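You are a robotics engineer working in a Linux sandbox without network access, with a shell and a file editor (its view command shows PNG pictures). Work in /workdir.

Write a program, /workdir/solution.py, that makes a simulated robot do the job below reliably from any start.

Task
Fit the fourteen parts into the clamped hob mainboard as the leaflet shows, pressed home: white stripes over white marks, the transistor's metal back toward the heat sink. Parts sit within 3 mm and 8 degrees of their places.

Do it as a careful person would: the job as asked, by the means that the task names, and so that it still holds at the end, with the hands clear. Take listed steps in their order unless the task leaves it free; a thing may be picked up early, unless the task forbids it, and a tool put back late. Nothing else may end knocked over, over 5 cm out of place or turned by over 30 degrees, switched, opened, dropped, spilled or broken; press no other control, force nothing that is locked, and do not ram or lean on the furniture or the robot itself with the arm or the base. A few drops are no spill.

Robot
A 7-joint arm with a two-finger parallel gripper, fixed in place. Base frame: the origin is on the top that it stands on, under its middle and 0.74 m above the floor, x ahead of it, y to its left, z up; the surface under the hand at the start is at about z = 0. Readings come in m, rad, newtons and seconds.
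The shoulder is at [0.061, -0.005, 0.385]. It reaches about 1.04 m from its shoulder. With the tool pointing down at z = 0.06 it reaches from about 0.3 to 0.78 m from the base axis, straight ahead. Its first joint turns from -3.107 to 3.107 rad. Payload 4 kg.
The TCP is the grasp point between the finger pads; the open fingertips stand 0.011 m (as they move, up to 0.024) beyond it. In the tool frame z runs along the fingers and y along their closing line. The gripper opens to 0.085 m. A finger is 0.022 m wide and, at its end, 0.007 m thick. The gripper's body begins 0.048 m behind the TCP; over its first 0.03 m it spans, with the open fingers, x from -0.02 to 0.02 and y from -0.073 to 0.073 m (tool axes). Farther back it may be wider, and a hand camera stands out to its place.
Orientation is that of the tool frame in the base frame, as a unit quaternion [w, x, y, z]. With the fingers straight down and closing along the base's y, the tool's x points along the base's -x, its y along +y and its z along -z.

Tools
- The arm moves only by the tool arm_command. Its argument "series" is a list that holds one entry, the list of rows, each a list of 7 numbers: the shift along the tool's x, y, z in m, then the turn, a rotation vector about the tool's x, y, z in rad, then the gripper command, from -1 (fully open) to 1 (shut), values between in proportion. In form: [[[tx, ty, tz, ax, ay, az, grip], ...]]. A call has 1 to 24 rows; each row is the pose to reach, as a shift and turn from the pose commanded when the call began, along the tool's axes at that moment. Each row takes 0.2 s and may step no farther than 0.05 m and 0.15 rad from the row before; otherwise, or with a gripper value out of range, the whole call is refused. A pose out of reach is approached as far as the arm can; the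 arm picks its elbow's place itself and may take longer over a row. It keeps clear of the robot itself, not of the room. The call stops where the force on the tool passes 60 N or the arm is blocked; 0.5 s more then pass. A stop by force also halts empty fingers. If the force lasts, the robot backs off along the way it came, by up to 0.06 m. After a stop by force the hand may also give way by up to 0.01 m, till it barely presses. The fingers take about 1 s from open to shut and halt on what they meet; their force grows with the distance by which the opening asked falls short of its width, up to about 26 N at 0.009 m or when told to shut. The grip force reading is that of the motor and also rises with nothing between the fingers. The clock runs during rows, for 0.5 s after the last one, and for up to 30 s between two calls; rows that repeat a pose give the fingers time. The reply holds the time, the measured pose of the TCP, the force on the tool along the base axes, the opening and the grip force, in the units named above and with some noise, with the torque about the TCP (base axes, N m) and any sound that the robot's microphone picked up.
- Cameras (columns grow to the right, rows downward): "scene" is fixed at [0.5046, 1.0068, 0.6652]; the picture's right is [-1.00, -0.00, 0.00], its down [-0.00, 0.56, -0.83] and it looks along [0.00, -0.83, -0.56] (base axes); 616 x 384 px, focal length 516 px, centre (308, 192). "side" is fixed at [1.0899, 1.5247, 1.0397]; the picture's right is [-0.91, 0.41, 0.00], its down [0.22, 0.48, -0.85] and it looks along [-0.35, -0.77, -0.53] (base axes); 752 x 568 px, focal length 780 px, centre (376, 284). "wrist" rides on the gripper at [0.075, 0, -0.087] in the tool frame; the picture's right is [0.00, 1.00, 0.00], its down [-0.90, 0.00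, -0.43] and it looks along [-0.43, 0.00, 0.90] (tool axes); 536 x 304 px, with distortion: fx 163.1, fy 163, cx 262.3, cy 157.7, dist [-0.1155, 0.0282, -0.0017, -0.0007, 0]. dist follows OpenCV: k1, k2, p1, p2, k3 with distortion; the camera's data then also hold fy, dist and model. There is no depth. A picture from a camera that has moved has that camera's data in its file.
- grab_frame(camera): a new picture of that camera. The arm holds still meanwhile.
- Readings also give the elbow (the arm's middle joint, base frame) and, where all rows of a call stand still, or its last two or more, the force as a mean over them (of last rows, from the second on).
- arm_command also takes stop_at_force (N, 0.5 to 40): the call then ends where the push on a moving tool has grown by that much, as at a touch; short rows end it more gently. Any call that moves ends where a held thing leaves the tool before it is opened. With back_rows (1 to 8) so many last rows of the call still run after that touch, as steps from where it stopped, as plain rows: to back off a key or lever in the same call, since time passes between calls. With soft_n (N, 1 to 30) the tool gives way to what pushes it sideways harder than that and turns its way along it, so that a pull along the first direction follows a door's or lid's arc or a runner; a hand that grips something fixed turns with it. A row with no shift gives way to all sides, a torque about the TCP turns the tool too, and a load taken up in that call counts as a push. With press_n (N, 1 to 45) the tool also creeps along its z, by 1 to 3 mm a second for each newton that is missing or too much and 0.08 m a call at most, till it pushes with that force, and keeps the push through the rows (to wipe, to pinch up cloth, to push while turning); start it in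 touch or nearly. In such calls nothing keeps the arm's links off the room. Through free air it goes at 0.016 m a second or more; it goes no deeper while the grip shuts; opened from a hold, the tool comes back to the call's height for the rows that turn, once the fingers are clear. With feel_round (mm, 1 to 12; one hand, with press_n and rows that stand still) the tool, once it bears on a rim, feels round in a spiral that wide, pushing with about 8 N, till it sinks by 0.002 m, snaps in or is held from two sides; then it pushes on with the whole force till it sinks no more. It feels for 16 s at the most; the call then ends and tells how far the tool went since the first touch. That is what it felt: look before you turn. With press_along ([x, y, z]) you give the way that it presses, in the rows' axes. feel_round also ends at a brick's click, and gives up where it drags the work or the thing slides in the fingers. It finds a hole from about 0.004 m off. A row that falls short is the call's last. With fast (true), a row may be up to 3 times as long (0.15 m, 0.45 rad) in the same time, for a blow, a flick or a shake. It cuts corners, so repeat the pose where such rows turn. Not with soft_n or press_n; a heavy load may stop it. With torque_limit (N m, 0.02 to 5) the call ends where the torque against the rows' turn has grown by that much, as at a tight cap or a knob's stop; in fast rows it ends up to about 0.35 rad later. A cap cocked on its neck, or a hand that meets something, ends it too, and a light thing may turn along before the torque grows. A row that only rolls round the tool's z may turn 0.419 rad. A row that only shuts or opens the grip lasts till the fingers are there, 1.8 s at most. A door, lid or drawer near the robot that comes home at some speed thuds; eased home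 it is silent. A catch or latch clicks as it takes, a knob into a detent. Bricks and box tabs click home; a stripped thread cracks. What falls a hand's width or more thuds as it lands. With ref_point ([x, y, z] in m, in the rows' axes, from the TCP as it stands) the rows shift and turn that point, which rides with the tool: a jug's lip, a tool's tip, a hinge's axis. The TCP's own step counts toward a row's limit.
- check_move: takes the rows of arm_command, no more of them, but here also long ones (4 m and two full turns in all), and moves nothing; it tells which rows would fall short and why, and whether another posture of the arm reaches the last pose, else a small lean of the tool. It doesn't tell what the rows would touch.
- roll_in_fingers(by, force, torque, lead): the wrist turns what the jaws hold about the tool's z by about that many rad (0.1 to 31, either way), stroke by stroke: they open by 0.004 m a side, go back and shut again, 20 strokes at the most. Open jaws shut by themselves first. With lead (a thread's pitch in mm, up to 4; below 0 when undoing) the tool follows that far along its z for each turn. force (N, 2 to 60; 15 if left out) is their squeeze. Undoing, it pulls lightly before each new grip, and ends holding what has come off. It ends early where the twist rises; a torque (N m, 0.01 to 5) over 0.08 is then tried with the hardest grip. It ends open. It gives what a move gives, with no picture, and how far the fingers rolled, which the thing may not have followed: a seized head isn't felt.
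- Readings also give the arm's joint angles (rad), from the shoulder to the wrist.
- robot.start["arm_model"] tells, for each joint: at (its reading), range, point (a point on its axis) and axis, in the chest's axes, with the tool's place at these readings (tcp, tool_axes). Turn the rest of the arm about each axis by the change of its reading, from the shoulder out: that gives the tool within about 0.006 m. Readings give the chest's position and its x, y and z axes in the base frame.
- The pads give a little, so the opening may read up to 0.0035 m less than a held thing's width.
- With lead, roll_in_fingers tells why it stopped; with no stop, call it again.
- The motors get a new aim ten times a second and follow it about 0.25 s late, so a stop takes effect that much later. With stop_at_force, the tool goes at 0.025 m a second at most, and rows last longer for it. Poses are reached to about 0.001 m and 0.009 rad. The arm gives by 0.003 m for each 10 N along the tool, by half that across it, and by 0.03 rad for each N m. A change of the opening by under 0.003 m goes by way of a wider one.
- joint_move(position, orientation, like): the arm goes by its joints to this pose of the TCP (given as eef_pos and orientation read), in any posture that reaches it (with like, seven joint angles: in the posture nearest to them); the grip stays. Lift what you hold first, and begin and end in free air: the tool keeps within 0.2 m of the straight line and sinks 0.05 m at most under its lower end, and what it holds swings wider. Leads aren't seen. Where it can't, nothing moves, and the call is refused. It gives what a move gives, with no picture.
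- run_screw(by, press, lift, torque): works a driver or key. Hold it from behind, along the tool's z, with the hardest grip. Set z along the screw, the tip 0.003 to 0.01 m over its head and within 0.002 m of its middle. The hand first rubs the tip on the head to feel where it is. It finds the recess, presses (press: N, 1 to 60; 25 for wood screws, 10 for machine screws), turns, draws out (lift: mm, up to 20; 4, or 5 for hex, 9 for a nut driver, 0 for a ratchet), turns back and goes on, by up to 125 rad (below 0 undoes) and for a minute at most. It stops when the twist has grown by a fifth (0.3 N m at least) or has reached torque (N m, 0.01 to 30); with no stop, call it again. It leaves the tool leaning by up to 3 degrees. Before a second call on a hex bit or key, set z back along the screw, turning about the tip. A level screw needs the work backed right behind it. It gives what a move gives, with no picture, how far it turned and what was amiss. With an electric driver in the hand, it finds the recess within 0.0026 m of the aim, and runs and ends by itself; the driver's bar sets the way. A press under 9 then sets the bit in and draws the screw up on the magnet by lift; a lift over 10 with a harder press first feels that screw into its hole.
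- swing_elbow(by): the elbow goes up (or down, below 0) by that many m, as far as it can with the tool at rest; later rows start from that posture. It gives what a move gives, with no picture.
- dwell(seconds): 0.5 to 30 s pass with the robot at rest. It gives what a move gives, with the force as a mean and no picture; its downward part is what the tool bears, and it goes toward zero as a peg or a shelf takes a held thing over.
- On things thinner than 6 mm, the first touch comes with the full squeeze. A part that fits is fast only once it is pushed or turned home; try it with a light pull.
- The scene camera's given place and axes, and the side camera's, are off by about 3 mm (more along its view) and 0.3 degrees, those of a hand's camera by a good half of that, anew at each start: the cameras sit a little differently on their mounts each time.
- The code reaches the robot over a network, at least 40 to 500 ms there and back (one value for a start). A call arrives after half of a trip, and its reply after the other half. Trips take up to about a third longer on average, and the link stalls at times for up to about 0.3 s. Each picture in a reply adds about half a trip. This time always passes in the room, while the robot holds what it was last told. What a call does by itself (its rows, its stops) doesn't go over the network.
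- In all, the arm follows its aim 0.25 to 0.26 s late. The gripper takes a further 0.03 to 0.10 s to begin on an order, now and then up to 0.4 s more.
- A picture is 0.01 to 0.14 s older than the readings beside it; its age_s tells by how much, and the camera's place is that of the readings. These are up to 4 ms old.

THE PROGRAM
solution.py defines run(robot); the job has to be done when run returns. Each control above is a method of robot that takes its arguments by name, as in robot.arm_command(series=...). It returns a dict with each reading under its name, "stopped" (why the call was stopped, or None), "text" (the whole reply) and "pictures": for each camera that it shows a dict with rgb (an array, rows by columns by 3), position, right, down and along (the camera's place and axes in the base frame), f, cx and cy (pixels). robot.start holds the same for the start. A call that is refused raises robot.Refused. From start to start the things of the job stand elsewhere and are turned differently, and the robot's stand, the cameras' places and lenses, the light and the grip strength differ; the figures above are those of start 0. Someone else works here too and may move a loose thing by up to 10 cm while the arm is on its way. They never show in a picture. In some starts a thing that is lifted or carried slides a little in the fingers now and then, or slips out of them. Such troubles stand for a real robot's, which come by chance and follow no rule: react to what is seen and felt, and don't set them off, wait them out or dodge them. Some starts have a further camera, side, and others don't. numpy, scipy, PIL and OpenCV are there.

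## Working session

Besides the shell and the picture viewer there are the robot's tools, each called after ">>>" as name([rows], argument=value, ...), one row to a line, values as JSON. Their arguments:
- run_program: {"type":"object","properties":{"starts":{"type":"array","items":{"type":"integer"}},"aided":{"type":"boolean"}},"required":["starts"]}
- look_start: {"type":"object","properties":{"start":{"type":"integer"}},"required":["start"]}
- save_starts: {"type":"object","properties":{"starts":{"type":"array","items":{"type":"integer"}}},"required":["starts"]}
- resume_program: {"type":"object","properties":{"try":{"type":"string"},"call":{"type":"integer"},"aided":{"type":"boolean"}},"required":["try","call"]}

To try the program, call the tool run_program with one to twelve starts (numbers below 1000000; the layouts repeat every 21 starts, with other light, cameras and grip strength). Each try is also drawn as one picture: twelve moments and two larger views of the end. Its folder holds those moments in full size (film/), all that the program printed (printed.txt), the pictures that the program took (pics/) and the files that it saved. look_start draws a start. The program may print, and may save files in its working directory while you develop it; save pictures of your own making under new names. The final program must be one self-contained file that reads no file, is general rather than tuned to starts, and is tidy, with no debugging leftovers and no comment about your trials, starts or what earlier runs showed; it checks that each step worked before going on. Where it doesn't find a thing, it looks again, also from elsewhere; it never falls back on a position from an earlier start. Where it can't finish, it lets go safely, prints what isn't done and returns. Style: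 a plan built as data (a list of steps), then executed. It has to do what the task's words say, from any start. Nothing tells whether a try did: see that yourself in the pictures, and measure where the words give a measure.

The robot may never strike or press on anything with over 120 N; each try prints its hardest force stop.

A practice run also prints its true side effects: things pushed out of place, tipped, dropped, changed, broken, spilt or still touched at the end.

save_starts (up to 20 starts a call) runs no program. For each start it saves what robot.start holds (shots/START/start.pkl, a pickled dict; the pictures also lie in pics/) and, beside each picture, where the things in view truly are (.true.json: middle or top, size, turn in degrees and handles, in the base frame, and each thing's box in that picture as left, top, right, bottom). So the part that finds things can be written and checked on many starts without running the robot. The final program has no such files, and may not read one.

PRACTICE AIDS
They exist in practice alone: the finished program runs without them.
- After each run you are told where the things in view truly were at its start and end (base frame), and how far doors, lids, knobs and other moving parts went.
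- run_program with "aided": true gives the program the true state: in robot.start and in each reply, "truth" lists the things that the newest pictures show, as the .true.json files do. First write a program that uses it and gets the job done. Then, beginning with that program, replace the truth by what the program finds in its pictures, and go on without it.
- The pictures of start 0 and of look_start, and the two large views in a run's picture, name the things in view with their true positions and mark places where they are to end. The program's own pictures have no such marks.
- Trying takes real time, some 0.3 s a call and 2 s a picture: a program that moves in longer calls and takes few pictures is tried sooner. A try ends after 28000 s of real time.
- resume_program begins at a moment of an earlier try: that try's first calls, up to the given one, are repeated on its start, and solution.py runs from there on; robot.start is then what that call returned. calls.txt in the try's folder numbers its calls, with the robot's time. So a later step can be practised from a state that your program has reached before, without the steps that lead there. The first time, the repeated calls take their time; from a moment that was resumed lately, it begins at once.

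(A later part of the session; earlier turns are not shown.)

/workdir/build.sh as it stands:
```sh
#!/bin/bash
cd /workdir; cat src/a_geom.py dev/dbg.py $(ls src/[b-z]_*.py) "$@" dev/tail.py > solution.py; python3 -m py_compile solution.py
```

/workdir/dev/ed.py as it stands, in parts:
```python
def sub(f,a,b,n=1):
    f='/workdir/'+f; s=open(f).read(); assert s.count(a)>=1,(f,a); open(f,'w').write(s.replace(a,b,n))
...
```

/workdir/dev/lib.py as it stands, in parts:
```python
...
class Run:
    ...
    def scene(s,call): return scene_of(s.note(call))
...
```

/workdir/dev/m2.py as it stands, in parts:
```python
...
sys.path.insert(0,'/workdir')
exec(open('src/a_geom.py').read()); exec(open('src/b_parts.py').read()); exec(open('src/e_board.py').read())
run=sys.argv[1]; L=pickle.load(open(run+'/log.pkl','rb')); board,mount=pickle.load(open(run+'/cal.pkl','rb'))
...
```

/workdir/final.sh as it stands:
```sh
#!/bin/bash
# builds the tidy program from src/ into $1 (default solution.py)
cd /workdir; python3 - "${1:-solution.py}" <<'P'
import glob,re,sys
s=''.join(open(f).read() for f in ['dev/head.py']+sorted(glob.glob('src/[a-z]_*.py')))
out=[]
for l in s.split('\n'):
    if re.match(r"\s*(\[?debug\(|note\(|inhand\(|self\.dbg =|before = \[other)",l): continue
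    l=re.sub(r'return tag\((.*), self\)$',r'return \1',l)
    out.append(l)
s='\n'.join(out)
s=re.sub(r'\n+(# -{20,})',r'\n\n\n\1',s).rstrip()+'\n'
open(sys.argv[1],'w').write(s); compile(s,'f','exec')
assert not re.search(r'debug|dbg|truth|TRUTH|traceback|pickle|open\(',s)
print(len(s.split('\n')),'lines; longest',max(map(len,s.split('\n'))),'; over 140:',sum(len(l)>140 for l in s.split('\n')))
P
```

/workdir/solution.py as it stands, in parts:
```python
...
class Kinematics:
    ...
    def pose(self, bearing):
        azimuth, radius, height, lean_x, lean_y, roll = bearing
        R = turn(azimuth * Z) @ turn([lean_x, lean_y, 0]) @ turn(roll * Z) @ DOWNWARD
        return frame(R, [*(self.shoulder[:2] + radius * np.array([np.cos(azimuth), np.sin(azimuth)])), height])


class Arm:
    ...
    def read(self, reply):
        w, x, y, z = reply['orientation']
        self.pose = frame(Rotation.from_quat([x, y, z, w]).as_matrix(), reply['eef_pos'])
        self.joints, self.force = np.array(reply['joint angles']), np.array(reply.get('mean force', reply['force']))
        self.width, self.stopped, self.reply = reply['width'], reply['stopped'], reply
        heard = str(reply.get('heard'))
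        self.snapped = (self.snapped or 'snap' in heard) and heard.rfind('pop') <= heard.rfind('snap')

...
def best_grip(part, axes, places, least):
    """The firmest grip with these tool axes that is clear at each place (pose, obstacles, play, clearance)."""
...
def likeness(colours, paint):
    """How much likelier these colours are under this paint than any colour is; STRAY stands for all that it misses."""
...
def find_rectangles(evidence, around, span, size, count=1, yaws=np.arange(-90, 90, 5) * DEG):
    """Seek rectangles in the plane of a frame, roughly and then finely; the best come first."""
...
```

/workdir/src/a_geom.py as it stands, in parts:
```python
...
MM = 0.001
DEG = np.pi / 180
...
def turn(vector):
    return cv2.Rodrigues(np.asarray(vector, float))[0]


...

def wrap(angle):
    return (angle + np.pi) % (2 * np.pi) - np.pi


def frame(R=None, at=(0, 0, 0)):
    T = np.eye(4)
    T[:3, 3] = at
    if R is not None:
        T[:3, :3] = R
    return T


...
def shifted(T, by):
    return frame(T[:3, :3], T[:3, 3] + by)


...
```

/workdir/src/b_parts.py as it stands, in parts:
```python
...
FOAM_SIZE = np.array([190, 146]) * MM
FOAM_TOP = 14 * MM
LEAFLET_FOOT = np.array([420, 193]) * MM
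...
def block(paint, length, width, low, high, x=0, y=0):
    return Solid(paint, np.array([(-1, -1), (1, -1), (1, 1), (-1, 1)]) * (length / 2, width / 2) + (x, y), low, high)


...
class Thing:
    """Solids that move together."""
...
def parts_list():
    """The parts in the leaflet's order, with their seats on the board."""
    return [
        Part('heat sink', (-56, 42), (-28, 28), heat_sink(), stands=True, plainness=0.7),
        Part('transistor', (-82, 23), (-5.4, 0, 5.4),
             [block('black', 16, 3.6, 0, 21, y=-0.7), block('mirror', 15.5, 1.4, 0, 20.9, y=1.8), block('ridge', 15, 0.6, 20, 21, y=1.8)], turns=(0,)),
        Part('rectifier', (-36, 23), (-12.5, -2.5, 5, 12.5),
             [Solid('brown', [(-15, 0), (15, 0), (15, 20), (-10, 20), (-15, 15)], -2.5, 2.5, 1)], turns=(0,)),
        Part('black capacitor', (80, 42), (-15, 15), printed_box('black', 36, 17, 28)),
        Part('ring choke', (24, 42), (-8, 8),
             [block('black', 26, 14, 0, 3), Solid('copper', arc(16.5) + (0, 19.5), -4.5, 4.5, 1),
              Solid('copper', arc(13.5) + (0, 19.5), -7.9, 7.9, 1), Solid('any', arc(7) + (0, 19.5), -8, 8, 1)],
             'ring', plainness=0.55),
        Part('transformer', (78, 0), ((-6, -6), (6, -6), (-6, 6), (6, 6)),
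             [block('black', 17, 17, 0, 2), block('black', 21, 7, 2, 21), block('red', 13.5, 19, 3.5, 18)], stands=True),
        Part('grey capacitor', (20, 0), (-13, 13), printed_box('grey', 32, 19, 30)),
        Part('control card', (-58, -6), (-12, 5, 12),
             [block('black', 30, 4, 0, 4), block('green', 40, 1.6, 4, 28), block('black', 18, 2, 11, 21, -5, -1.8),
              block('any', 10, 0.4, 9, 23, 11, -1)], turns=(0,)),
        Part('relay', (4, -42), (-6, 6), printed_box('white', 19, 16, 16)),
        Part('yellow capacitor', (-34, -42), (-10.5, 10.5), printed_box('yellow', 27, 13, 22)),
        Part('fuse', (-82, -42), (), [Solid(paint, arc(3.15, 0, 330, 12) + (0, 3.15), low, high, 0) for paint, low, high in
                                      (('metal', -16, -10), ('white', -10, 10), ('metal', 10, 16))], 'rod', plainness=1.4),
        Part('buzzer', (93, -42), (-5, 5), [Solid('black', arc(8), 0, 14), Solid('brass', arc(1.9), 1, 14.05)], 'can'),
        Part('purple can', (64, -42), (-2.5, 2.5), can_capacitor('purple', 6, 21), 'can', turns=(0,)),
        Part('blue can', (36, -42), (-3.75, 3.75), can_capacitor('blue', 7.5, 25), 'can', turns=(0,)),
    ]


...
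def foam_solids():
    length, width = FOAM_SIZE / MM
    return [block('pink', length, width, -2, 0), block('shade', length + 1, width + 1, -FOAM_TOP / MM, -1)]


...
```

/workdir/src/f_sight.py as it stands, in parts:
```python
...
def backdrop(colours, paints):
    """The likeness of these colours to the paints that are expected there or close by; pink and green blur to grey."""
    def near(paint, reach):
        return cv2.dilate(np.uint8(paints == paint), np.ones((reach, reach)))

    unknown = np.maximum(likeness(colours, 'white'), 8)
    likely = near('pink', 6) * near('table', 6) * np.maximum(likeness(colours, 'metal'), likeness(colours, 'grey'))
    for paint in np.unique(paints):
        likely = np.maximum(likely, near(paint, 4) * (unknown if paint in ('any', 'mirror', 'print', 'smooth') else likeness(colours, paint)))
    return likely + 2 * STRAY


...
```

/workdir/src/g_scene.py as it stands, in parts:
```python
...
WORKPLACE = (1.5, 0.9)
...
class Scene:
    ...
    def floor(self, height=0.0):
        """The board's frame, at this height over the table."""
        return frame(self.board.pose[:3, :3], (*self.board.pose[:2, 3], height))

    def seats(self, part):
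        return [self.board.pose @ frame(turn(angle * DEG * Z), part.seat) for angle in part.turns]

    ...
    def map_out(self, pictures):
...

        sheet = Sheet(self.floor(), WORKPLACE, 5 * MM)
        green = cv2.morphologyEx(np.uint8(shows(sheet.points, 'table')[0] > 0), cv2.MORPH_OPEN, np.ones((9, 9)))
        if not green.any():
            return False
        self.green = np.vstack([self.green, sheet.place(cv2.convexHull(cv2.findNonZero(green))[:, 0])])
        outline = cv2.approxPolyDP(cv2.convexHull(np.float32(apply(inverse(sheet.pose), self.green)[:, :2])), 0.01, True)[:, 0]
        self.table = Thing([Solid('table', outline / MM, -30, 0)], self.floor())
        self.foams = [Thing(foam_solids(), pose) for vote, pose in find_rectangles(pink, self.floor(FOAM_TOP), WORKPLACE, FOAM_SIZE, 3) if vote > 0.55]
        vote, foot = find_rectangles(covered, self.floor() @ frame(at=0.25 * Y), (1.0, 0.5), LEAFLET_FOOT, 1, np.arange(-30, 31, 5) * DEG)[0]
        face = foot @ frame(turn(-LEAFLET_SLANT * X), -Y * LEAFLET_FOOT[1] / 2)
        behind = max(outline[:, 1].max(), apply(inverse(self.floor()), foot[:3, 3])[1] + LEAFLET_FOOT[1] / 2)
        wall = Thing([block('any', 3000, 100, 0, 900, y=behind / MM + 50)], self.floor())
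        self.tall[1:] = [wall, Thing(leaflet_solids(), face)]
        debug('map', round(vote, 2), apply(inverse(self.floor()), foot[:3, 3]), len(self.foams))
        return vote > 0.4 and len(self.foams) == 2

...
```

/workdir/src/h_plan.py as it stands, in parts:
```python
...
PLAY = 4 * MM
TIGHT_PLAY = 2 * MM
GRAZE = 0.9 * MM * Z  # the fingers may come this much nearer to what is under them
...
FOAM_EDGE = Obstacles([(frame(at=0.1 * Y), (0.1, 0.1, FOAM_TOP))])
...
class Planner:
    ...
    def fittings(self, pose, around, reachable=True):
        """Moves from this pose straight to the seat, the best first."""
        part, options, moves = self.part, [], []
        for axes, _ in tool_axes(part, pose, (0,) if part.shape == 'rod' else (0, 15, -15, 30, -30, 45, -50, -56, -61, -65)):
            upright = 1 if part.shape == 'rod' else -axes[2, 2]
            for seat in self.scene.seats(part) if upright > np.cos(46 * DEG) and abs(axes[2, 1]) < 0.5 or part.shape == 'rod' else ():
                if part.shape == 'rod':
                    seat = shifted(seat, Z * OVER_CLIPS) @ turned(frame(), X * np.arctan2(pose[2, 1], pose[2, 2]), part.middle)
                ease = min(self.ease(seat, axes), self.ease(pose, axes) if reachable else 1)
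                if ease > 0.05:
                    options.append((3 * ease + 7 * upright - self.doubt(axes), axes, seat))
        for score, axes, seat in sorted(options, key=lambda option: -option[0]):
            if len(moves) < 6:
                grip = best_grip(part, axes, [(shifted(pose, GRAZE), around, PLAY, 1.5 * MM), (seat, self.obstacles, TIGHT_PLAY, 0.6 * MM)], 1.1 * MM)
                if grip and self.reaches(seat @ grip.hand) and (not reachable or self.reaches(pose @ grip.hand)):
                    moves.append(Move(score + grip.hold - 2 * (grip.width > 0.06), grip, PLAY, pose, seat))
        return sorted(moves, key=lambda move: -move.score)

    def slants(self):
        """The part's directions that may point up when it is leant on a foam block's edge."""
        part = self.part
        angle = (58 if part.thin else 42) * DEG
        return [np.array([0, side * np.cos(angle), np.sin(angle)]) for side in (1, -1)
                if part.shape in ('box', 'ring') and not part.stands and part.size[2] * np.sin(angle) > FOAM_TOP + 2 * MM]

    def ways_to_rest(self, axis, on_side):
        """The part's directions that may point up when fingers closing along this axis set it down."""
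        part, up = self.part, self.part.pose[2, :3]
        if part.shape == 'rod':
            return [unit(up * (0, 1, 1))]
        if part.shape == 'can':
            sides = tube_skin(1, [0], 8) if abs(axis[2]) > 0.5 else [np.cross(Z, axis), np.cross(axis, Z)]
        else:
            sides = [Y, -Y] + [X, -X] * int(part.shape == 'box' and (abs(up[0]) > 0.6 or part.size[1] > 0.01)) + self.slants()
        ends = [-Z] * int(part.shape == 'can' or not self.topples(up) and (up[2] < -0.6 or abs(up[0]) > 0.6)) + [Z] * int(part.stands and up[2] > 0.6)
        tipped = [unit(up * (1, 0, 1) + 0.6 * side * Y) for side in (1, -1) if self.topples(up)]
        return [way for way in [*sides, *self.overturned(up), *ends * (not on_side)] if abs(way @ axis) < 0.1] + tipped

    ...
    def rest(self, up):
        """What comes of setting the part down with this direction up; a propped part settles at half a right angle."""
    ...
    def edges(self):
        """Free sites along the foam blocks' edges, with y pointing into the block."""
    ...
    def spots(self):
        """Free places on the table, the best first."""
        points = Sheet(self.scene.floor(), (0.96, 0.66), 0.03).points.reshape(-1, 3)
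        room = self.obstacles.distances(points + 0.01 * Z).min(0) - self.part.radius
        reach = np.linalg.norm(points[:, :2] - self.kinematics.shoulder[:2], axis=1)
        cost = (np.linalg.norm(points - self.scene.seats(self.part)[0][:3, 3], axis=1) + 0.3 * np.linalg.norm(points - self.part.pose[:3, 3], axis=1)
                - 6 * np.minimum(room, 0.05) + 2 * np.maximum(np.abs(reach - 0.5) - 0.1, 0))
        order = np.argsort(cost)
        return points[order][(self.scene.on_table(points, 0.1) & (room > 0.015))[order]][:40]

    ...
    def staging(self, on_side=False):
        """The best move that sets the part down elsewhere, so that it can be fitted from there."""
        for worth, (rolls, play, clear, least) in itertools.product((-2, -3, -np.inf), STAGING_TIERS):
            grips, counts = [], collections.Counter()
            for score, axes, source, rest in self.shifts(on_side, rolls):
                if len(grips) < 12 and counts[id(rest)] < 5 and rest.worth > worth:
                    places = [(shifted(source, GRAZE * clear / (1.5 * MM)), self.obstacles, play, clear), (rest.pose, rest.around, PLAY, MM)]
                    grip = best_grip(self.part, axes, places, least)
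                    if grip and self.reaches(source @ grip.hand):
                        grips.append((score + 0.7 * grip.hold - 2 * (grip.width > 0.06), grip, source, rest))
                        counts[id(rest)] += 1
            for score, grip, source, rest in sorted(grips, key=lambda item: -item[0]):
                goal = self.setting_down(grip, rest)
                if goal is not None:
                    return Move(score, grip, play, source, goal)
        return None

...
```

```bash
cd /workdir && cat src/d_world.py src/e_board.py; sed -n '1,/^def viewpoint/p' src/g_travel.py
```

```text
# ---------------------------------------------------------------- keeping clear, and choosing grips

PAD = 22 * MM
HAND = np.vstack([box_skin((-20, -38, -100), (20, 38, -48), 13), tube_skin(39, (-100, -120, -140)),
                  tube_skin(48, np.arange(-160, -350, -30)), box_skin((-56, -19, -124), (-33, 19, -83), 13),
                  box_skin((40, -46, -173), (83, 46, -144), 23),
                  [(x, y, z) for x, z in ((62, -93), (74, -88), (86, -83), (98, -107), (74, -118), (50, -110))
                   for y in (-14, 0, 14)]]) * MM
FINGER = np.vstack([lattice(np.linspace(-11, 11, 7), (0, 3.3, 6.7), (0, -4, -9, -16, -26, -37)),
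                    lattice((-7.5, 0, 7.5), (10, 13.7), (-6.5, -12, -18, -25, -32)),
                    [(x, y, z) for x in (-17, -6, 6, 17) for y, z in ((8, -39), (17, -39), (24, -43), (31, -48),
                                                                     (36, -56), (36, -70), (36, -85))]]) * MM


def finger_points(width):
    points = FINGER + [0, width / 2, fingertip(width)]
    return np.vstack([points, points * [1, -1, 1]])


class Obstacles:
    """The table and a set of boxes, each given as its pose and half size."""

    def __init__(self, boxes):
        self.table, self.front = 0.0, 0 * X
        self.back = np.array([inverse(T) for T, _ in boxes]).reshape(-1, 4, 4)
        self.half = np.array([half for _, half in boxes]).reshape(-1, 3)
        self.tall = self.half[:, 2] > 0.1

    def distances(self, points, which=slice(None)):
        back = self.back[which]
        over = np.abs(points @ back[:, :3, :3].transpose(0, 2, 1) + back[:, None, :3, 3]) - self.half[which, None]
        return np.sqrt((np.maximum(over, 0) ** 2).sum(-1)) + np.minimum(over.max(-1), 0)

    def clearance(self, points, enough=0.03, tall_factor=1):
        """How far these points are from everything; the distances from tall things count so many times."""
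        middle = (points.min(0) + points.max(0)) / 2
        near = self.distances(middle[None])[:, 0] < np.linalg.norm(points.max(0) - middle) + enough
        distances = self.distances(points, near).min(1) * np.where(self.tall[near], tall_factor, 1)
        return min(enough, points[:, 2].min() - self.table, distances.min(initial=1))

    def shortfall(self, T, widths, fingers, body):
        """By how much the hand at T lacks these clearances at these openings; at most zero if it is clear."""
        lack = fingers - self.clearance(apply(T, np.vstack([finger_points(w) for w in widths])), fingers + 0.01)
        return max(lack, body - self.clearance(apply(T, HAND), body + 0.01))

    def above(self, T, points, margin):
        """The pose raised until these points of the tool have this much room."""
        while T[2, 3] < 0.5 and (lack := margin - self.clearance(apply(T, points), margin + 0.01, 2)) > 0:
            T = shifted(T, Z * max(lack, 2 * MM))
        return T

    def way_round(self, T, points, margin):
        """How far the pose must go toward the table's front for these points to have this much room by tall things."""
        offset, points = 0.0, apply(T, points)
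        while offset < 0.3 and (lack := margin - self.distances(points + offset * self.front, self.tall).min()) > 0:
            offset += max(lack, 2 * MM)
        return offset


@dataclass
class Grip:
    """The tool's pose in the part's frame."""
    hand: np.ndarray
    width: float
    hold: float


def contact_patch(part, axis):
    """Points of the part's middle section that pads closing along this axis would bear on, and the width there."""
    x, y, z = (np.linspace(-s / 2, s / 2, int(s / (1.3 * MM)) + 2) for s in part.size)
    strip = np.linspace(-0.7, 0.7, 2) * MM
    if part.shape == 'can' and abs(axis[2]) < 0.5:
        return part.middle + lattice(strip, z) @ np.stack([np.cross(Z, axis), Z]), part.size[0]
    if part.shape == 'rod':
        return part.middle + lattice(strip, x) @ np.stack([np.cross(X, axis), X]), part.size[1]
    along = np.argmax(np.abs(axis))
    points = lattice(*[[0] if i == along else values for i, values in enumerate((x, y, z))])
    if part.shape == 'ring' and along == 0:
        points = lattice([0], y, (part.size[2] - part.size[0]) / 2 + np.linspace(-2, 2, 4) * MM)
    if part.shape == 'box' and along == 0:
        points = points[points[:, 2] + part.middle[2] < part.flank + 0.2 * MM]
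    if along == 2:
        return part.middle - Z * PIN / 2 + points, part.size[2] + PIN
    return part.middle + points, part.size[along]


def closing_axes(part, pose):
    """Directions in the part's frame along which the fingers may close, as it lies."""
    up = pose[2, :3]
    if part.shape == 'rod':
        return [unit(np.cross(X, up))]
    if part.shape == 'can' and abs(up[2]) < 0.95:
        return [unit(np.cross(Z, up))] + [Z] * int(abs(up[2]) < 0.3)
    if part.shape == 'can':
        return [turn(angle * Z) @ X for angle in np.arange(0, 180, 30) * DEG]
    return [axis for axis in (X, Y, Z) if abs(axis @ up) < 0.62]


def best_grip(part, axes, places, least):
    """The firmest grip with these tool axes that is clear at each place (pose, obstacles, play, clearance)."""
    patch, width = contact_patch(part, axes[:, 1])
    flat, across = (patch - part.middle) @ axes[:, [0, 2]], (patch[0] - part.middle) @ axes[:, 1]
    step = 1.0 * MM
    span = np.abs(flat[:, 0]).max() + 8 * MM
    tips = lattice(np.arange(-int(span / step), int(span / step) + 1) * step,
                   np.arange(flat[:, 1].min() + 2 * MM, min(flat[:, 1].max() + 6 * MM, flat[:, 1].min() + 0.03), step))
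    inside = np.minimum(PAD / 2 - np.abs(flat[:, 0] - tips[:, :1]), tips[:, 1:] - flat[:, 1])
    cover = np.clip(inside / (2 * MM), 0, 1)
    weight = cover.sum(1) + 1e-9
    centre = cover @ flat / weight[:, None]
    spread = np.sqrt(np.maximum(cover @ (flat ** 2).sum(1) / weight - (centre ** 2).sum(1), 0))
    lever = np.linalg.norm((centre @ axes[:, [0, 2]].T)[:, :2], axis=1)
    hold = 5 * np.tanh(spread / (5 * MM)) - 0.12 * lever / MM - 0.03 * np.abs(centre[:, 0] - tips[:, 0]) / MM
    hold -= 0.02 * (tips[:, 1] - flat[:, 1].min()) / MM
    hold[spread < least] = -np.inf
    while np.isfinite(hold.max()):
        i = np.argmax(hold)
        hand = frame(axes, part.middle + axes @ [tips[i, 0], across, tips[i, 1] - fingertip(width)])
        for pose, obstacles, play, clear in places:
            lack = obstacles.shortfall(pose @ hand, (width, min(width + 2 * play, STROKE)), clear, clear + 4 * MM)
            if lack > 0:
                hold[np.linalg.norm(tips - tips[i], axis=1) < max(lack, step / 2)] = -np.inf
                break
        else:
            return Grip(hand, width, hold[i])
    return None


def tool_axes(part, pose, tilts):
    """Tool axes in the part's frame for each way to close on it, with the fingers tilted by these angles."""
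    for axis in closing_axes(part, pose):
        down = unit(axis * (axis @ pose[2, :3]) - pose[2, :3])
        for y, tilt in itertools.product((axis, -axis), tilts):
            z = turn(tilt * DEG * y) @ down
            yield np.stack([np.cross(y, z), y, z], 1), tilt



# ---------------------------------------------------------------- pictures and the board

TABLE_GREEN = np.array([78, 116, 100], np.float32)
PAINTS = {  # colour beside that green, and the spreads of hue and of brightness
    'black': ((27, 27, 26), 0.045, 0.7), 'grey': ((80, 83, 84), 0.02, 0.55), 'white': ((135, 137, 130), 0.02, 0.55),
    'metal': ((80, 83, 77), 0.035, 0.6), 'brown': ((31, 24, 22), 0.04, 0.6), 'yellow': ((144, 123, 30), 0.05, 0.5),
    'copper': ((88, 60, 20), 0.09, 0.5), 'red': ((105, 35, 29), 0.08, 0.5), 'green': ((25, 62, 29), 0.11, 0.6),
    'brass': ((85, 68, 31), 0.07, 0.5), 'purple': ((68, 41, 94), 0.05, 0.5), 'blue': ((32, 54, 110), 0.06, 0.5),
}
BACKDROPS = {
    'table': ((60, 89, 76), 0.012, 0.55), 'pink': ((135, 92, 102), 0.02, 0.45), 'orange': ((142, 104, 42), 0.04, 0.4),
    'slate': ((52, 54, 55), 0.025, 0.6), 'shade': ((44, 34, 36), 0.035, 0.6), 'sheen': ((68, 84, 75), 0.03, 0.6),
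}
STRAY = 0.15


def likeness(colours, paint):
    """How much likelier these colours are under this paint than any colour is; STRAY stands for all that it misses."""
    if paint not in PAINTS | BACKDROPS:
        return np.ones(colours.shape[:-1], np.float32)
    colour, hue, brightness = (PAINTS | BACKDROPS)[paint]
    level = np.maximum(colours @ unit(colour).astype(np.float32), 1)
    spread = hue + 1.2 / level
    misfit = ((colours ** 2).sum(-1) / level ** 2 - 1) / spread ** 2 + (np.log(level / np.linalg.norm(colour)) / brightness) ** 2
    return STRAY + 0.15 / (spread ** 2 * brightness) / (1 + np.maximum(misfit, 0) / 5) ** 4


def contrast(likely, otherwise):
    return np.tanh(0.3 * np.log(likely / otherwise))


def purities(colours, behind):
    """For each paint, how far these colours may be taken for it rather than for another paint or the backdrop."""
    likely = {paint: likeness(colours, paint) for paint in PAINTS}
    best = np.maximum(np.max(list(likely.values()), 0) / 4, behind)
    return {paint: np.maximum(value - behind, 0) / (value + best) for paint, value in likely.items()}


def white_balance(rgb):
    """The gains that bring the table in this picture to its standard green."""
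    pixels = rgb.reshape(-1, 3).astype(np.float32)
    red, green, blue = pixels.T
    greenish = (green > 1.25 * red) & (green < 2 * red) & (green > 0.95 * blue) & (green < 1.5 * blue) & (green > 45)
    return TABLE_GREEN / np.median(pixels[greenish], 0) if greenish.sum() > 2000 else np.ones(3, np.float32)


@functools.lru_cache
def pixel_rays(shape, focal, centre, distortion):
    pixels = np.stack(np.meshgrid(np.arange(shape[1]), np.arange(shape[0])), -1).astype(float)
    matrix = np.array([[focal[0], 0, centre[0]], [0, focal[1], centre[1]], [0, 0, 1]])
    flat = cv2.undistortPointsIter(pixels.reshape(-1, 1, 2), matrix, np.array(distortion), None, None, (1, 30, 0))
    rays = np.dstack([flat.reshape(*shape, 2), np.ones(shape)])
    return (rays / np.linalg.norm(rays, axis=-1, keepdims=True)).astype(np.float32)


class Picture:
    def __init__(self, data, gains, hand=None):
        self.rgb, self.hand = (data['rgb'] * gains).astype(np.float32), [hand] if hand else []
        axes = Rotation.from_matrix(np.stack([data['right'], data['down'], data['along']], 1)).as_matrix()
        self.given = self.pose = frame(axes, data['position'])
        self.focal, self.centre = (data['f'], data.get('fy', data['f'])), (data['cx'], data['cy'])
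        self.distortion = tuple(map(float, data.get('dist', np.zeros(5))))
        self.rays = pixel_rays(self.rgb.shape[:2], self.focal, self.centre, self.distortion)

    def mounted(self, mount):
        """Correct the camera's given place by a shift and a turn in its own axes."""
        self.pose = self.given @ frame(turn(mount[3:]), mount[:3])
        return self

    def pixels(self, x, y, z):
        """The columns and rows of points given in the camera's axes."""
        ahead = (z > 0) & (x * x + y * y < 7 * z * z)
        x, y = (value / np.where(ahead, z, np.inf) for value in (x, y))
        k1, k2, p1, p2, k3 = self.distortion
        r2 = x * x + y * y
        gain = 1 + r2 * (k1 + r2 * (k2 + r2 * k3)) + 2 * (p1 * y + p2 * x)
        return (np.where(ahead, (x * gain + p2 * r2) * self.focal[0] + self.centre[0], -100),
                (y * gain + p1 * r2) * self.focal[1] + self.centre[1])

    def project(self, points):
        return np.stack(self.pixels(*np.moveaxis(apply(inverse(self.pose), points), -1, 0)), -1)

    def sample(self, points, image=None):
        """The picture's values at a grid of points in the room; not a number where it doesn't show them."""
        pixels = self.project(points).astype(np.float32)
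        values = cv2.remap(self.rgb if image is None else image.astype(np.float32), pixels, None, cv2.INTER_LINEAR)
        values[((pixels < 2) | (pixels > np.array(self.rgb.shape[1::-1]) - 3)).any(-1)] = np.nan
        return values

    def render(self, things, window=np.s_[:, :]):
        """The depths and the paints that these things and the hand would show."""
        eye, rays = self.pose[:3, 3], self.rays[window] @ self.pose[:3, :3].T.astype(np.float32)
        shape, rays = rays.shape[:2], rays.reshape(-1, 3)
        depth, paints = np.full(len(rays), 9, np.float32), np.full(len(rays), 'any', 'U6')
        for thing in [*things, *self.hand]:
            toward = apply(thing.pose, thing.centre) - eye
            reach = toward @ toward - thing.radius ** 2
            near = np.flatnonzero(rays @ toward > (np.sqrt(reach) if reach > 0 else -np.inf))
            if len(near):
                hits = thing.cast(apply(inverse(thing.pose), eye), rays[near] @ thing.pose[:3, :3])
                first = hits.min(0) < depth[near]
                depth[near[first]] = hits.min(0)[first]
                paints[near[first]] = np.array([solid.paint for solid in thing.solids])[hits[:, first].argmin(0)]
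        return depth.reshape(shape), paints.reshape(shape)


class Sheet:
    """A grid of cells on the x-y plane of a frame, centred on its origin."""

    def __init__(self, pose, size, cell):
        self.pose, self.cell = pose, cell
        self.count = np.round(np.array(size) / cell).astype(int)
        self.points = self.place(np.stack(np.meshgrid(*map(np.arange, self.count)), -1))

    def local(self, cells):
        return (np.asarray(cells) - (self.count - 1) / 2) * self.cell

    def place(self, cells):
        return self.local(cells) @ self.pose[:3, :2].T + self.pose[:3, 3]

    def cells(self, local):
        return np.asarray(local)[..., :2] / self.cell + (self.count - 1) / 2

    def peaks(self, votes, apart, count):
        """The highest votes and their cells, this far apart."""
        votes, found = votes.copy(), []
        for _ in range(count):
            _, vote, _, cell = cv2.minMaxLoc(votes)
            found.append((vote, cell))
            cv2.circle(votes, cell, int(apart / self.cell), -1, -1)
        return found

    def rectangles(self, evidence, size, rim, yaws, count=1):
        """Rectangles of this size with the most evidence inside and the least on a rim round them: (vote, pose)."""
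        votes, half = [], np.array(size) / 2
        reach = int((np.linalg.norm(half) + rim) / self.cell)
        grid = np.stack(np.meshgrid(*[np.arange(-reach, reach + 1) * self.cell] * 2), -1)
        for yaw in yaws:
            beyond = (np.abs(grid @ turn(yaw * Z)[:2, :2]) - half).max(-1)
            kernel = np.clip(-2 * beyond / self.cell, -1, 1) * (beyond < rim) * np.where(beyond < -rim, 0.3, 1)
            kernel = (kernel / np.abs(kernel).sum()).astype(np.float32)
            votes.append(cv2.filter2D(evidence.astype(np.float32), -1, kernel, borderType=cv2.BORDER_CONSTANT))
        best = np.argmax(votes, 0)
        return [(vote, frame(self.pose[:3, :3] @ turn(yaws[best[y, x]] * Z), self.place((x, y))))
                for vote, (x, y) in self.peaks(np.max(votes, 0), min(size), count)]


def find_rectangles(evidence, around, span, size, count=1, yaws=np.arange(-90, 90, 5) * DEG):
    """Seek rectangles in the plane of a frame, roughly and then finely; the best come first."""
    sheet, found = Sheet(around, span, 5 * MM), []
    for _, pose in sheet.rectangles(evidence(sheet.points), size, 15 * MM, yaws, count):
        close = Sheet(pose, np.add(size, 0.06), MM)
        found += close.rectangles(evidence(close.points), size, 6 * MM, np.arange(-4, 4.1, 0.5) * DEG)
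    return sorted(found, key=lambda item: -item[0])


def boards_in(picture, around, span):
    """Orange rectangles of the board's size, as (vote, pose), turned so that the white marks are in front."""
    def orange(points):
        red, green, blue = np.moveaxis(picture.sample(points), -1, 0)
        return np.where((red > green) & (green > 1.4 * blue) & (red > 45), 1, np.where(np.isnan(red), 0, -1))

    found = []
    for vote, pose in find_rectangles(orange, frame(at=(*around[:2], BOARD_TOP)), (span, span), BOARD_SIZE, 3):
        blue = np.nan_to_num(picture.sample(Sheet(pose, (0.216, 0.132), MM).points)[..., 2])
        backwards = blue[14:34, 130:172].mean() < blue[::-1, ::-1][14:34, 130:172].mean()
        found.append((vote, pose @ frame(turn(np.pi * backwards * Z))))
    return found


def holes_in(picture, board, holes, loose):
    """The numbers and pixels of the board's holes that this picture shows."""
    sheet = Sheet(board, (0.24, 0.13), 0.25 * MM)
    red = np.nan_to_num(picture.sample(sheet.points)[..., 0])
    usable = cv2.blur((red > 0.3 * np.percentile(red, 80)).astype(np.float32), (33, 33)) > 0.9
    level = np.log(np.maximum(red, 5))
    spots = (cv2.GaussianBlur(level, (0, 0), 1.6) - cv2.GaussianBlur(level, (0, 0), 4.8)) * usable
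    reach, best = 32 if loose else 6, (np.inf, None)
    for scale, yaw in lattice(np.linspace(0.95, 1.05, 13), np.linspace(-0.03, 0.03, 9)) if loose else [(1, 0)]:
        cells = sheet.cells(scale * holes @ turn(yaw * Z).T).round().astype(int)
        votes = sum(spots[y - reach:y + reach + 1, x - reach:x + reach + 1] for x, y in cells)
        if votes.min() < best[0]:
            best = votes.min(), cells + np.unravel_index(votes.argmin(), votes.shape)[::-1] - reach
    numbers, pixels = [], []
    offsets = np.stack(np.meshgrid(np.arange(-5, 6), np.arange(-5, 6)), -1)
    for number, (x, y) in enumerate(best[1]):
        window = spots[y - 5:y + 6, x - 5:x + 6]
        dx, dy = offsets.reshape(-1, 2)[window.argmin()]
        x, y = x + dx, y + dy
        if max(abs(dx), abs(dy)) < 5 and window.min() < -0.025 and usable[y - 8:y + 9, x - 8:x + 9].all():
            weight = np.maximum(window.min() / 2 - spots[y - 5:y + 6, x - 5:x + 6], 0)
            numbers.append(number)
            pixels.append(picture.project(sheet.place((x, y) + np.tensordot(weight, offsets, 2) / weight.sum())))
    return np.array(numbers, int), np.reshape(pixels, (-1, 2))


def calibrate(pictures, board, holes):
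    """The board's pose, the hand camera's mounting error, and the share of the holes that agree with them."""
    def unpack(values):
        return frame(turn(values[2] * Z), (*values[:2], BOARD_TOP)), values[3:]

    def residuals(values):
        pose, mount = unpack(values)
        misses = [(picture.mounted(mount).project(apply(pose, holes[numbers])) - pixels).ravel()
                  for picture, (numbers, pixels) in zip(pictures, seen)]
        return np.concatenate([mount / [0.01, 0.01, 0.02, 0.015, 0.015, 0.015], *misses])

    values = np.r_[board[:2, 3], np.arctan2(board[1, 0], board[0, 0]), np.zeros(6)]
    for loose in (True, True, False):
        board, mount = unpack(values)
        seen = [holes_in(picture.mounted(mount), board, holes, loose) for picture in pictures]
        values = least_squares(residuals, values, loss='soft_l1', f_scale=0.3, x_scale='jac').x
    misses = np.linalg.norm(residuals(values)[6:].reshape(-1, 2), axis=1)
    return *unpack(values), (misses < 0.7).sum() / (len(holes) * len(pictures))


# ---------------------------------------------------------------- travelling and looking

PATH_STEP = 0.015


def with_margins(path):
    """The poses of a path, each with the room that it should have: little at the ends, and more on the way."""
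    return [(T, min(0.035, 0.009 + 0.4 * PATH_STEP * min(i, len(path) - 1 - i))) for i, T in enumerate(path)]


def envelope(offsets):
    """These offsets of a path's poses, with their peaks made broad and their slopes gentle."""
    apart = np.abs(np.subtract.outer(*[np.arange(len(offsets))] * 2))
    return (np.array(offsets) - PATH_STEP * np.maximum(apart - 2, 0)).max(1)


def sweep(arm, goal, joints, calm):
    """Tool poses from the arm's aim to the goal, turning as the joints would on the way there.

    In a calm sweep the tool stands upright and at an easy reach for most of the way."""
    kinematics = arm.kinematics
    start, end = kinematics.bearing(arm.aim), kinematics.bearing(goal)

    def attitude(share):
        T = kinematics.forward(arm.joints + share * (joints - arm.joints))[0]
        return turn(-kinematics.bearing(T)[0] * Z) @ T[:3, :3]

    first, last = (turn_vector(attitude(share).T @ turn(-bearing[0] * Z) @ T[:3, :3])
                   for share, bearing, T in ((0, start, arm.aim), (1, end, goal)))
    length, path = max(gap(arm.aim, goal)[0], 0.2 * np.abs(joints - arm.joints).max()) + 0.3 * calm, []
    for share in np.linspace(0, 1, 3 + int(length / PATH_STEP)):
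        bearing = start + share * (end - start)
        T = kinematics.pose(bearing)
        T[:3, :3] = turn(bearing[0] * Z) @ attitude(share) @ turn(first + share * (last - first))
        bearing, weight = kinematics.bearing(T), calm * min(1, 4 * share, 4 - 4 * share)
        bearing[1] += weight * (np.clip(bearing[1], 0.38, 0.62) - bearing[1])
        bearing[3:5] *= 1 - weight
        path.append(kinematics.pose(bearing))
    return path


def route(path, obstacles, points, low=False):
    """The rows that rise from the path's start, and those that lead on along it, with these points of the tool clear.

    A low route goes round tall things instead of over them."""
    start, goal = path[0], path[-1]
    if low:
        offsets = envelope([obstacles.way_round(T, points, margin / 2 + MM) for T, margin in with_margins(path)])
        path = [shifted(T, offset * obstacles.front) for T, offset in zip(path, offsets)]
        path = line(path[0], start, PATH_STEP)[::-1] * int(offsets[0] > 0) + path + line(path[-1], goal, PATH_STEP) * int(offsets[-1] > 0)
    heights = envelope([obstacles.above(T, points, margin)[2, 3] for T, margin in with_margins(path)])
    path = [shifted(T, Z * (height - T[2, 3])) for T, height in zip(path, heights)]
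    rising = line(start, path[0], 0.02) + [path[0]] if path[0][2, 3] > start[2, 3] + MM else []
    poses = [path[0]]
    for T, ahead in zip(path[1:], path[2:] + [None]):
        if ahead is None or len(line(poses[-1], ahead, 0.04)) > 1:
            poses += line(poses[-1], T, 0.04)
    if path[-1][2, 3] > goal[2, 3] + MM:
        poses += [path[-1]] * 2 + line(path[-1], goal, 0.012)
    return rising, poses[1:] + [goal] * 2


def detour(arm, goal, joints, obstacles, points):
    """A pose above the arm's aim, and postures that lead by the joints from there to above the goal."""
    kinematics = arm.kinematics
    for lifts in sorted(lattice(*[(0, 0.04, 0.09, 0.16, 0.26)] * 2), key=sum):
        tops = [obstacles.above(shifted(T, lift * Z), points, 0.03) for T, lift in zip((arm.aim, goal), lifts)]
        first, last = (kinematics.track(posture, line(T, top) * int(top[2, 3] > T[2, 3]))
                       for posture, T, top in zip((arm.joints, joints), (arm.aim, goal), tops))
        if first is not None and last is not None:
            postures = np.linspace(first, last, 4 * int(np.ceil(np.abs(last - first).max() / 0.8 + 0.01)) + 1)
            if all(obstacles.clearance(apply(kinematics.forward(posture)[0], points), 0.03, 2) > 0.022 for posture in postures[1:]):
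                return tops[0], postures[4::4]
    return None


def travel(arm, goal, obstacles, opening=None, load=(), onward=()):
    """Take the tool to the goal clear of the obstacles, setting the opening on the way; tells whether it is there."""
    kinematics = arm.kinematics
    openings = [arm.width] if opening is None else np.linspace(arm.width, opening, 4)
    points = np.vstack([HAND, *map(finger_points, openings), np.reshape(load, (-1, 3))])
    grip = arm.grip if opening is None else grip_for(opening)

    def sound(joints, poses):
        reached = kinematics.track(joints, [*poses, *onward])
        return reached is not None and abs(reached[4]) < 2.4 and abs(reached[2]) < 1.2 and kinematics.margins(reached).min() > 0.07

    def postures():
        found = [item for item in kinematics.postures(goal) if sound(item[1], [goal])]
        return [joints for _, joints in sorted(found, key=lambda item: np.linalg.norm(item[1] - arm.joints) - 6 * item[0])]

    def take(rising, poses):
        return arm.follow(rising + poses, [arm.grip] * len(rising) + [grip] * len(poses))

    for low, calm, joints in itertools.product((True, False) if len(load) else (False,), (0, 0.6, 1), postures()[:3]):
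        rising, poses = route(sweep(arm, goal, joints, calm), obstacles, points, low)
        if max(T[2, 3] for T in poses) < max(arm.aim[2, 3], goal[2, 3], 0.2) + 0.2 and sound(arm.joints, rising + poses):
            debug('travel', calm, len(poses), low, len(load) > 0, round(max(T[2, 3] for T in poses), 3), arm.joints.round(2), joints.round(2))
            if take(rising, poses):
                return arm.rest()
            debug('SHORT', arm.joints.round(2), arm.stopped)
            if arm.stopped:
                return False
            break
    for joints in postures():
        if plan := detour(arm, goal, joints, obstacles, points):
            debug('DETOUR', len(plan[1]), plan[0][2, 3].round(2), arm.joints.round(2), joints.round(2))
            arm.move(plan[0], step=0.03)
            if all(arm.jump(kinematics.forward(posture)[0], posture) for posture in plan[1]):
                if take(*route(sweep(arm, goal, joints, 0), obstacles, points)):
                    return arm.rest()
            if arm.stopped:
                return False
    debug('NOWAY', len(postures()))
    return False


def viewpoint(arm, camera, target, direction, radius, distances, obstacles, heading):
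```

```bash
cd /workdir && grep -n "wrap(" -r src dev/*.py | cut -c1-100; python3 - <<'E'
exec(open('dev/ed.py').read())
sub('src/a_geom.py','''def wrap(angle):
    return (angle + np.pi) % (2 * np.pi) - np.pi


''','')
sub('src/b_parts.py',"block('mirror', 15.5, 1.4, 0, 20.9, y=1.8), block('ridge'","block('mirror', 15.5, 1.4, 0, 20.9, y=1.8),\n              block('ridge'")
sub('src/f_sight.py',"""        likely = np.maximum(likely, near(paint, 4) * (unknown if paint in ('any', 'mirror', 'print', 'smooth') else likeness(colours, paint)))
""","""        like = unknown if paint in ('any', 'mirror', 'print', 'smooth') else likeness(colours, paint)
        likely = np.maximum(likely, near(paint, 4) * like)
""")
sub('src/g_scene.py',"""        self.foams = [Thing(foam_solids(), pose) for vote, pose in find_rectangles(pink, self.floor(FOAM_TOP), WORKPLACE, FOAM_SIZE, 3) if vote > 0.55]
        vote, foot = find_rectangles(covered, self.floor() @ frame(at=0.25 * Y), (1.0, 0.5), LEAFLET_FOOT, 1, np.arange(-30, 31, 5) * DEG)[0]
""","""        blocks = find_rectangles(pink, self.floor(FOAM_TOP), WORKPLACE, FOAM_SIZE, 3)
        self.foams = [Thing(foam_solids(), pose) for vote, pose in blocks if vote > 0.55]
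        rear = self.floor() @ frame(at=0.25 * Y)
        vote, foot = find_rectangles(covered, rear, (1.0, 0.5), LEAFLET_FOOT, 1, np.arange(-30, 31, 5) * DEG)[0]
""")
sub('src/h_plan.py',"""                grip = best_grip(part, axes, [(shifted(pose, GRAZE), around, PLAY, 1.5 * MM), (seat, self.obstacles, TIGHT_PLAY, 0.6 * MM)], 1.1 * MM)
""","""                places = [(shifted(pose, GRAZE), around, PLAY, 1.5 * MM), (seat, self.obstacles, TIGHT_PLAY, 0.6 * MM)]
                grip = best_grip(part, axes, places, 1.1 * MM)
""")
sub('src/h_plan.py',"""abs(up[0]) > 0.6)) + [Z] * int(part.stands and up[2] > 0.6)
""","""abs(up[0]) > 0.6))
        ends += [Z] * int(part.stands and up[2] > 0.6)
""")
sub('src/h_plan.py',"""        part = self.part
        return part.shape in ('box', 'ring') and abs(up[1]) < 0.6 and up[2] < 0.25 and part.size[1] < 0.5 * np.abs(up * (1, 0, 1)) @ part.size
""","""        part, height = self.part, np.abs(up * (1, 0, 1)) @ self.part.size
        return part.shape in ('box', 'ring') and abs(up[1]) < 0.6 and up[2] < 0.25 and part.size[1] < 0.5 * height
""")
sub('src/h_plan.py',"""        cost = (np.linalg.norm(points - self.scene.seats(self.part)[0][:3, 3], axis=1) + 0.3 * np.linalg.norm(points - self.part.pose[:3, 3], axis=1)
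""","""        cost = (np.linalg.norm(points - self.scene.seats(self.part)[0][:3, 3], axis=1)
                + 0.3 * np.linalg.norm(points - self.part.pose[:3, 3], axis=1)
""")
sub('src/h_plan.py',"""        found = []
        groups = [self.edges()] if rest.around is FOAM_EDGE else [[frame(turn(yaw * DEG * Z), spot) for yaw in range(0, 360, 30)] for spot in self.spots()]
""","""        found, turns = [], [turn(yaw * DEG * Z) for yaw in range(0, 360, 30)]
        groups = [self.edges()] if rest.around is FOAM_EDGE else [[frame(R, spot) for R in turns] for spot in self.spots()]
""")
sub('src/h_plan.py',"""                    places = [(shifted(source, GRAZE * clear / (1.5 * MM)), self.obstacles, play, clear), (rest.pose, rest.around, PLAY, MM)]
""","""                    places = [(shifted(source, GRAZE * clear / (1.5 * MM)), self.obstacles, play, clear),
                              (rest.pose, rest.around, PLAY, MM)]
""")
E
cp -r src old/src14; ./final.sh; grep -n "#" solution.py | grep -v "^[0-9]*:# ----" | cut -c1-170; tail -n 24 solution.py; grep -n "print(" solution.py | cut -c1-120; md5sum solution.py
```

```text
src/a_geom.py:31:def wrap(angle):
dev/t.py:11:    print(i,[[(round(e,3),round(np.linalg.norm(T[:2,3]-B[i%21][:2]),2),round(wrap(np.arc
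2269 lines; longest 139 ; over 140: 0
656:PAINTS = {  # colour beside that green, and the spreads of hue and of brightness
871:FLAT, LEANING, PERCHED = range(3)  # a part lies on a level, touches one, or rests on other things
1111:UNSEEN_HEIGHT = 0.09  # a thin, shiny top doesn't show, so unknown things count as this tall
1482:GRAZE = 0.9 * MM * Z  # the fingers may come this much nearer to what is under them
1486:STAGING_TIERS = (  # the hand's sideways rolls, the fingers' play, their clearance and the least spread of their contact
1731:CALIBRATION_VIEWS = (  # the hand's quarter turns, the place along the board, the sideways slant and the distance
1737:SLIDE = 18 * MM  # a held part may have slid this far down in the fingers
1738:STRETCH = 0.0017  # by this share the arm's reach grows when it pushes down
1741:LOW_PART = 8 * MM  # beside a lower part the fingertips go right down to what it lies on
1755:    # ---- getting about
1804:    # ---- looking
1947:    # ---- handling
1955:        entry = shifted(goal, -depth * closing[2] * closing * (1, 1, 0))  # the fingers go in along a tilted part's faces
2254:    plan = [  # each step with the part that it acts on; one that resists gets a second turn after the others
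            raise Trouble(f'the {part.name} is not fitted')

    def withdraw(self):
        self.arm.rise(0.16 - self.arm.aim[2, 3])


def run(robot):
    job = Job(robot)
    parts = job.scene.parts
    plan = [  # each step with the part that it acts on; one that resists gets a second turn after the others
        (job.find_board,), (job.map_table,), (job.measure_board,), (job.survey,),
        *[(job.fit, part) for part in parts + parts],
        *[(job.straighten, part) for part in parts if part.slim],
    ]
    for action, *arguments in plan:
        try:
            action(*arguments)
        except Exception as trouble:
            print(f'Not done: {trouble}')
            if not arguments:
                break
    job.withdraw()
    missing = [part.name for part in parts if not part.fitted]
    print('Not fitted: ' + ', '.join(missing) if missing else 'All fourteen parts are fitted.')
2240:                print(f'{part.name}: {trouble}; trying again')
2263:            print(f'Not done: {trouble}')
2268:    print('Not fitted: ' + ', '.join(missing) if missing else 'All fourteen parts are fitted.')
1d7147b2bf2885f9d6d51a75e4f4321e  solution.py
```

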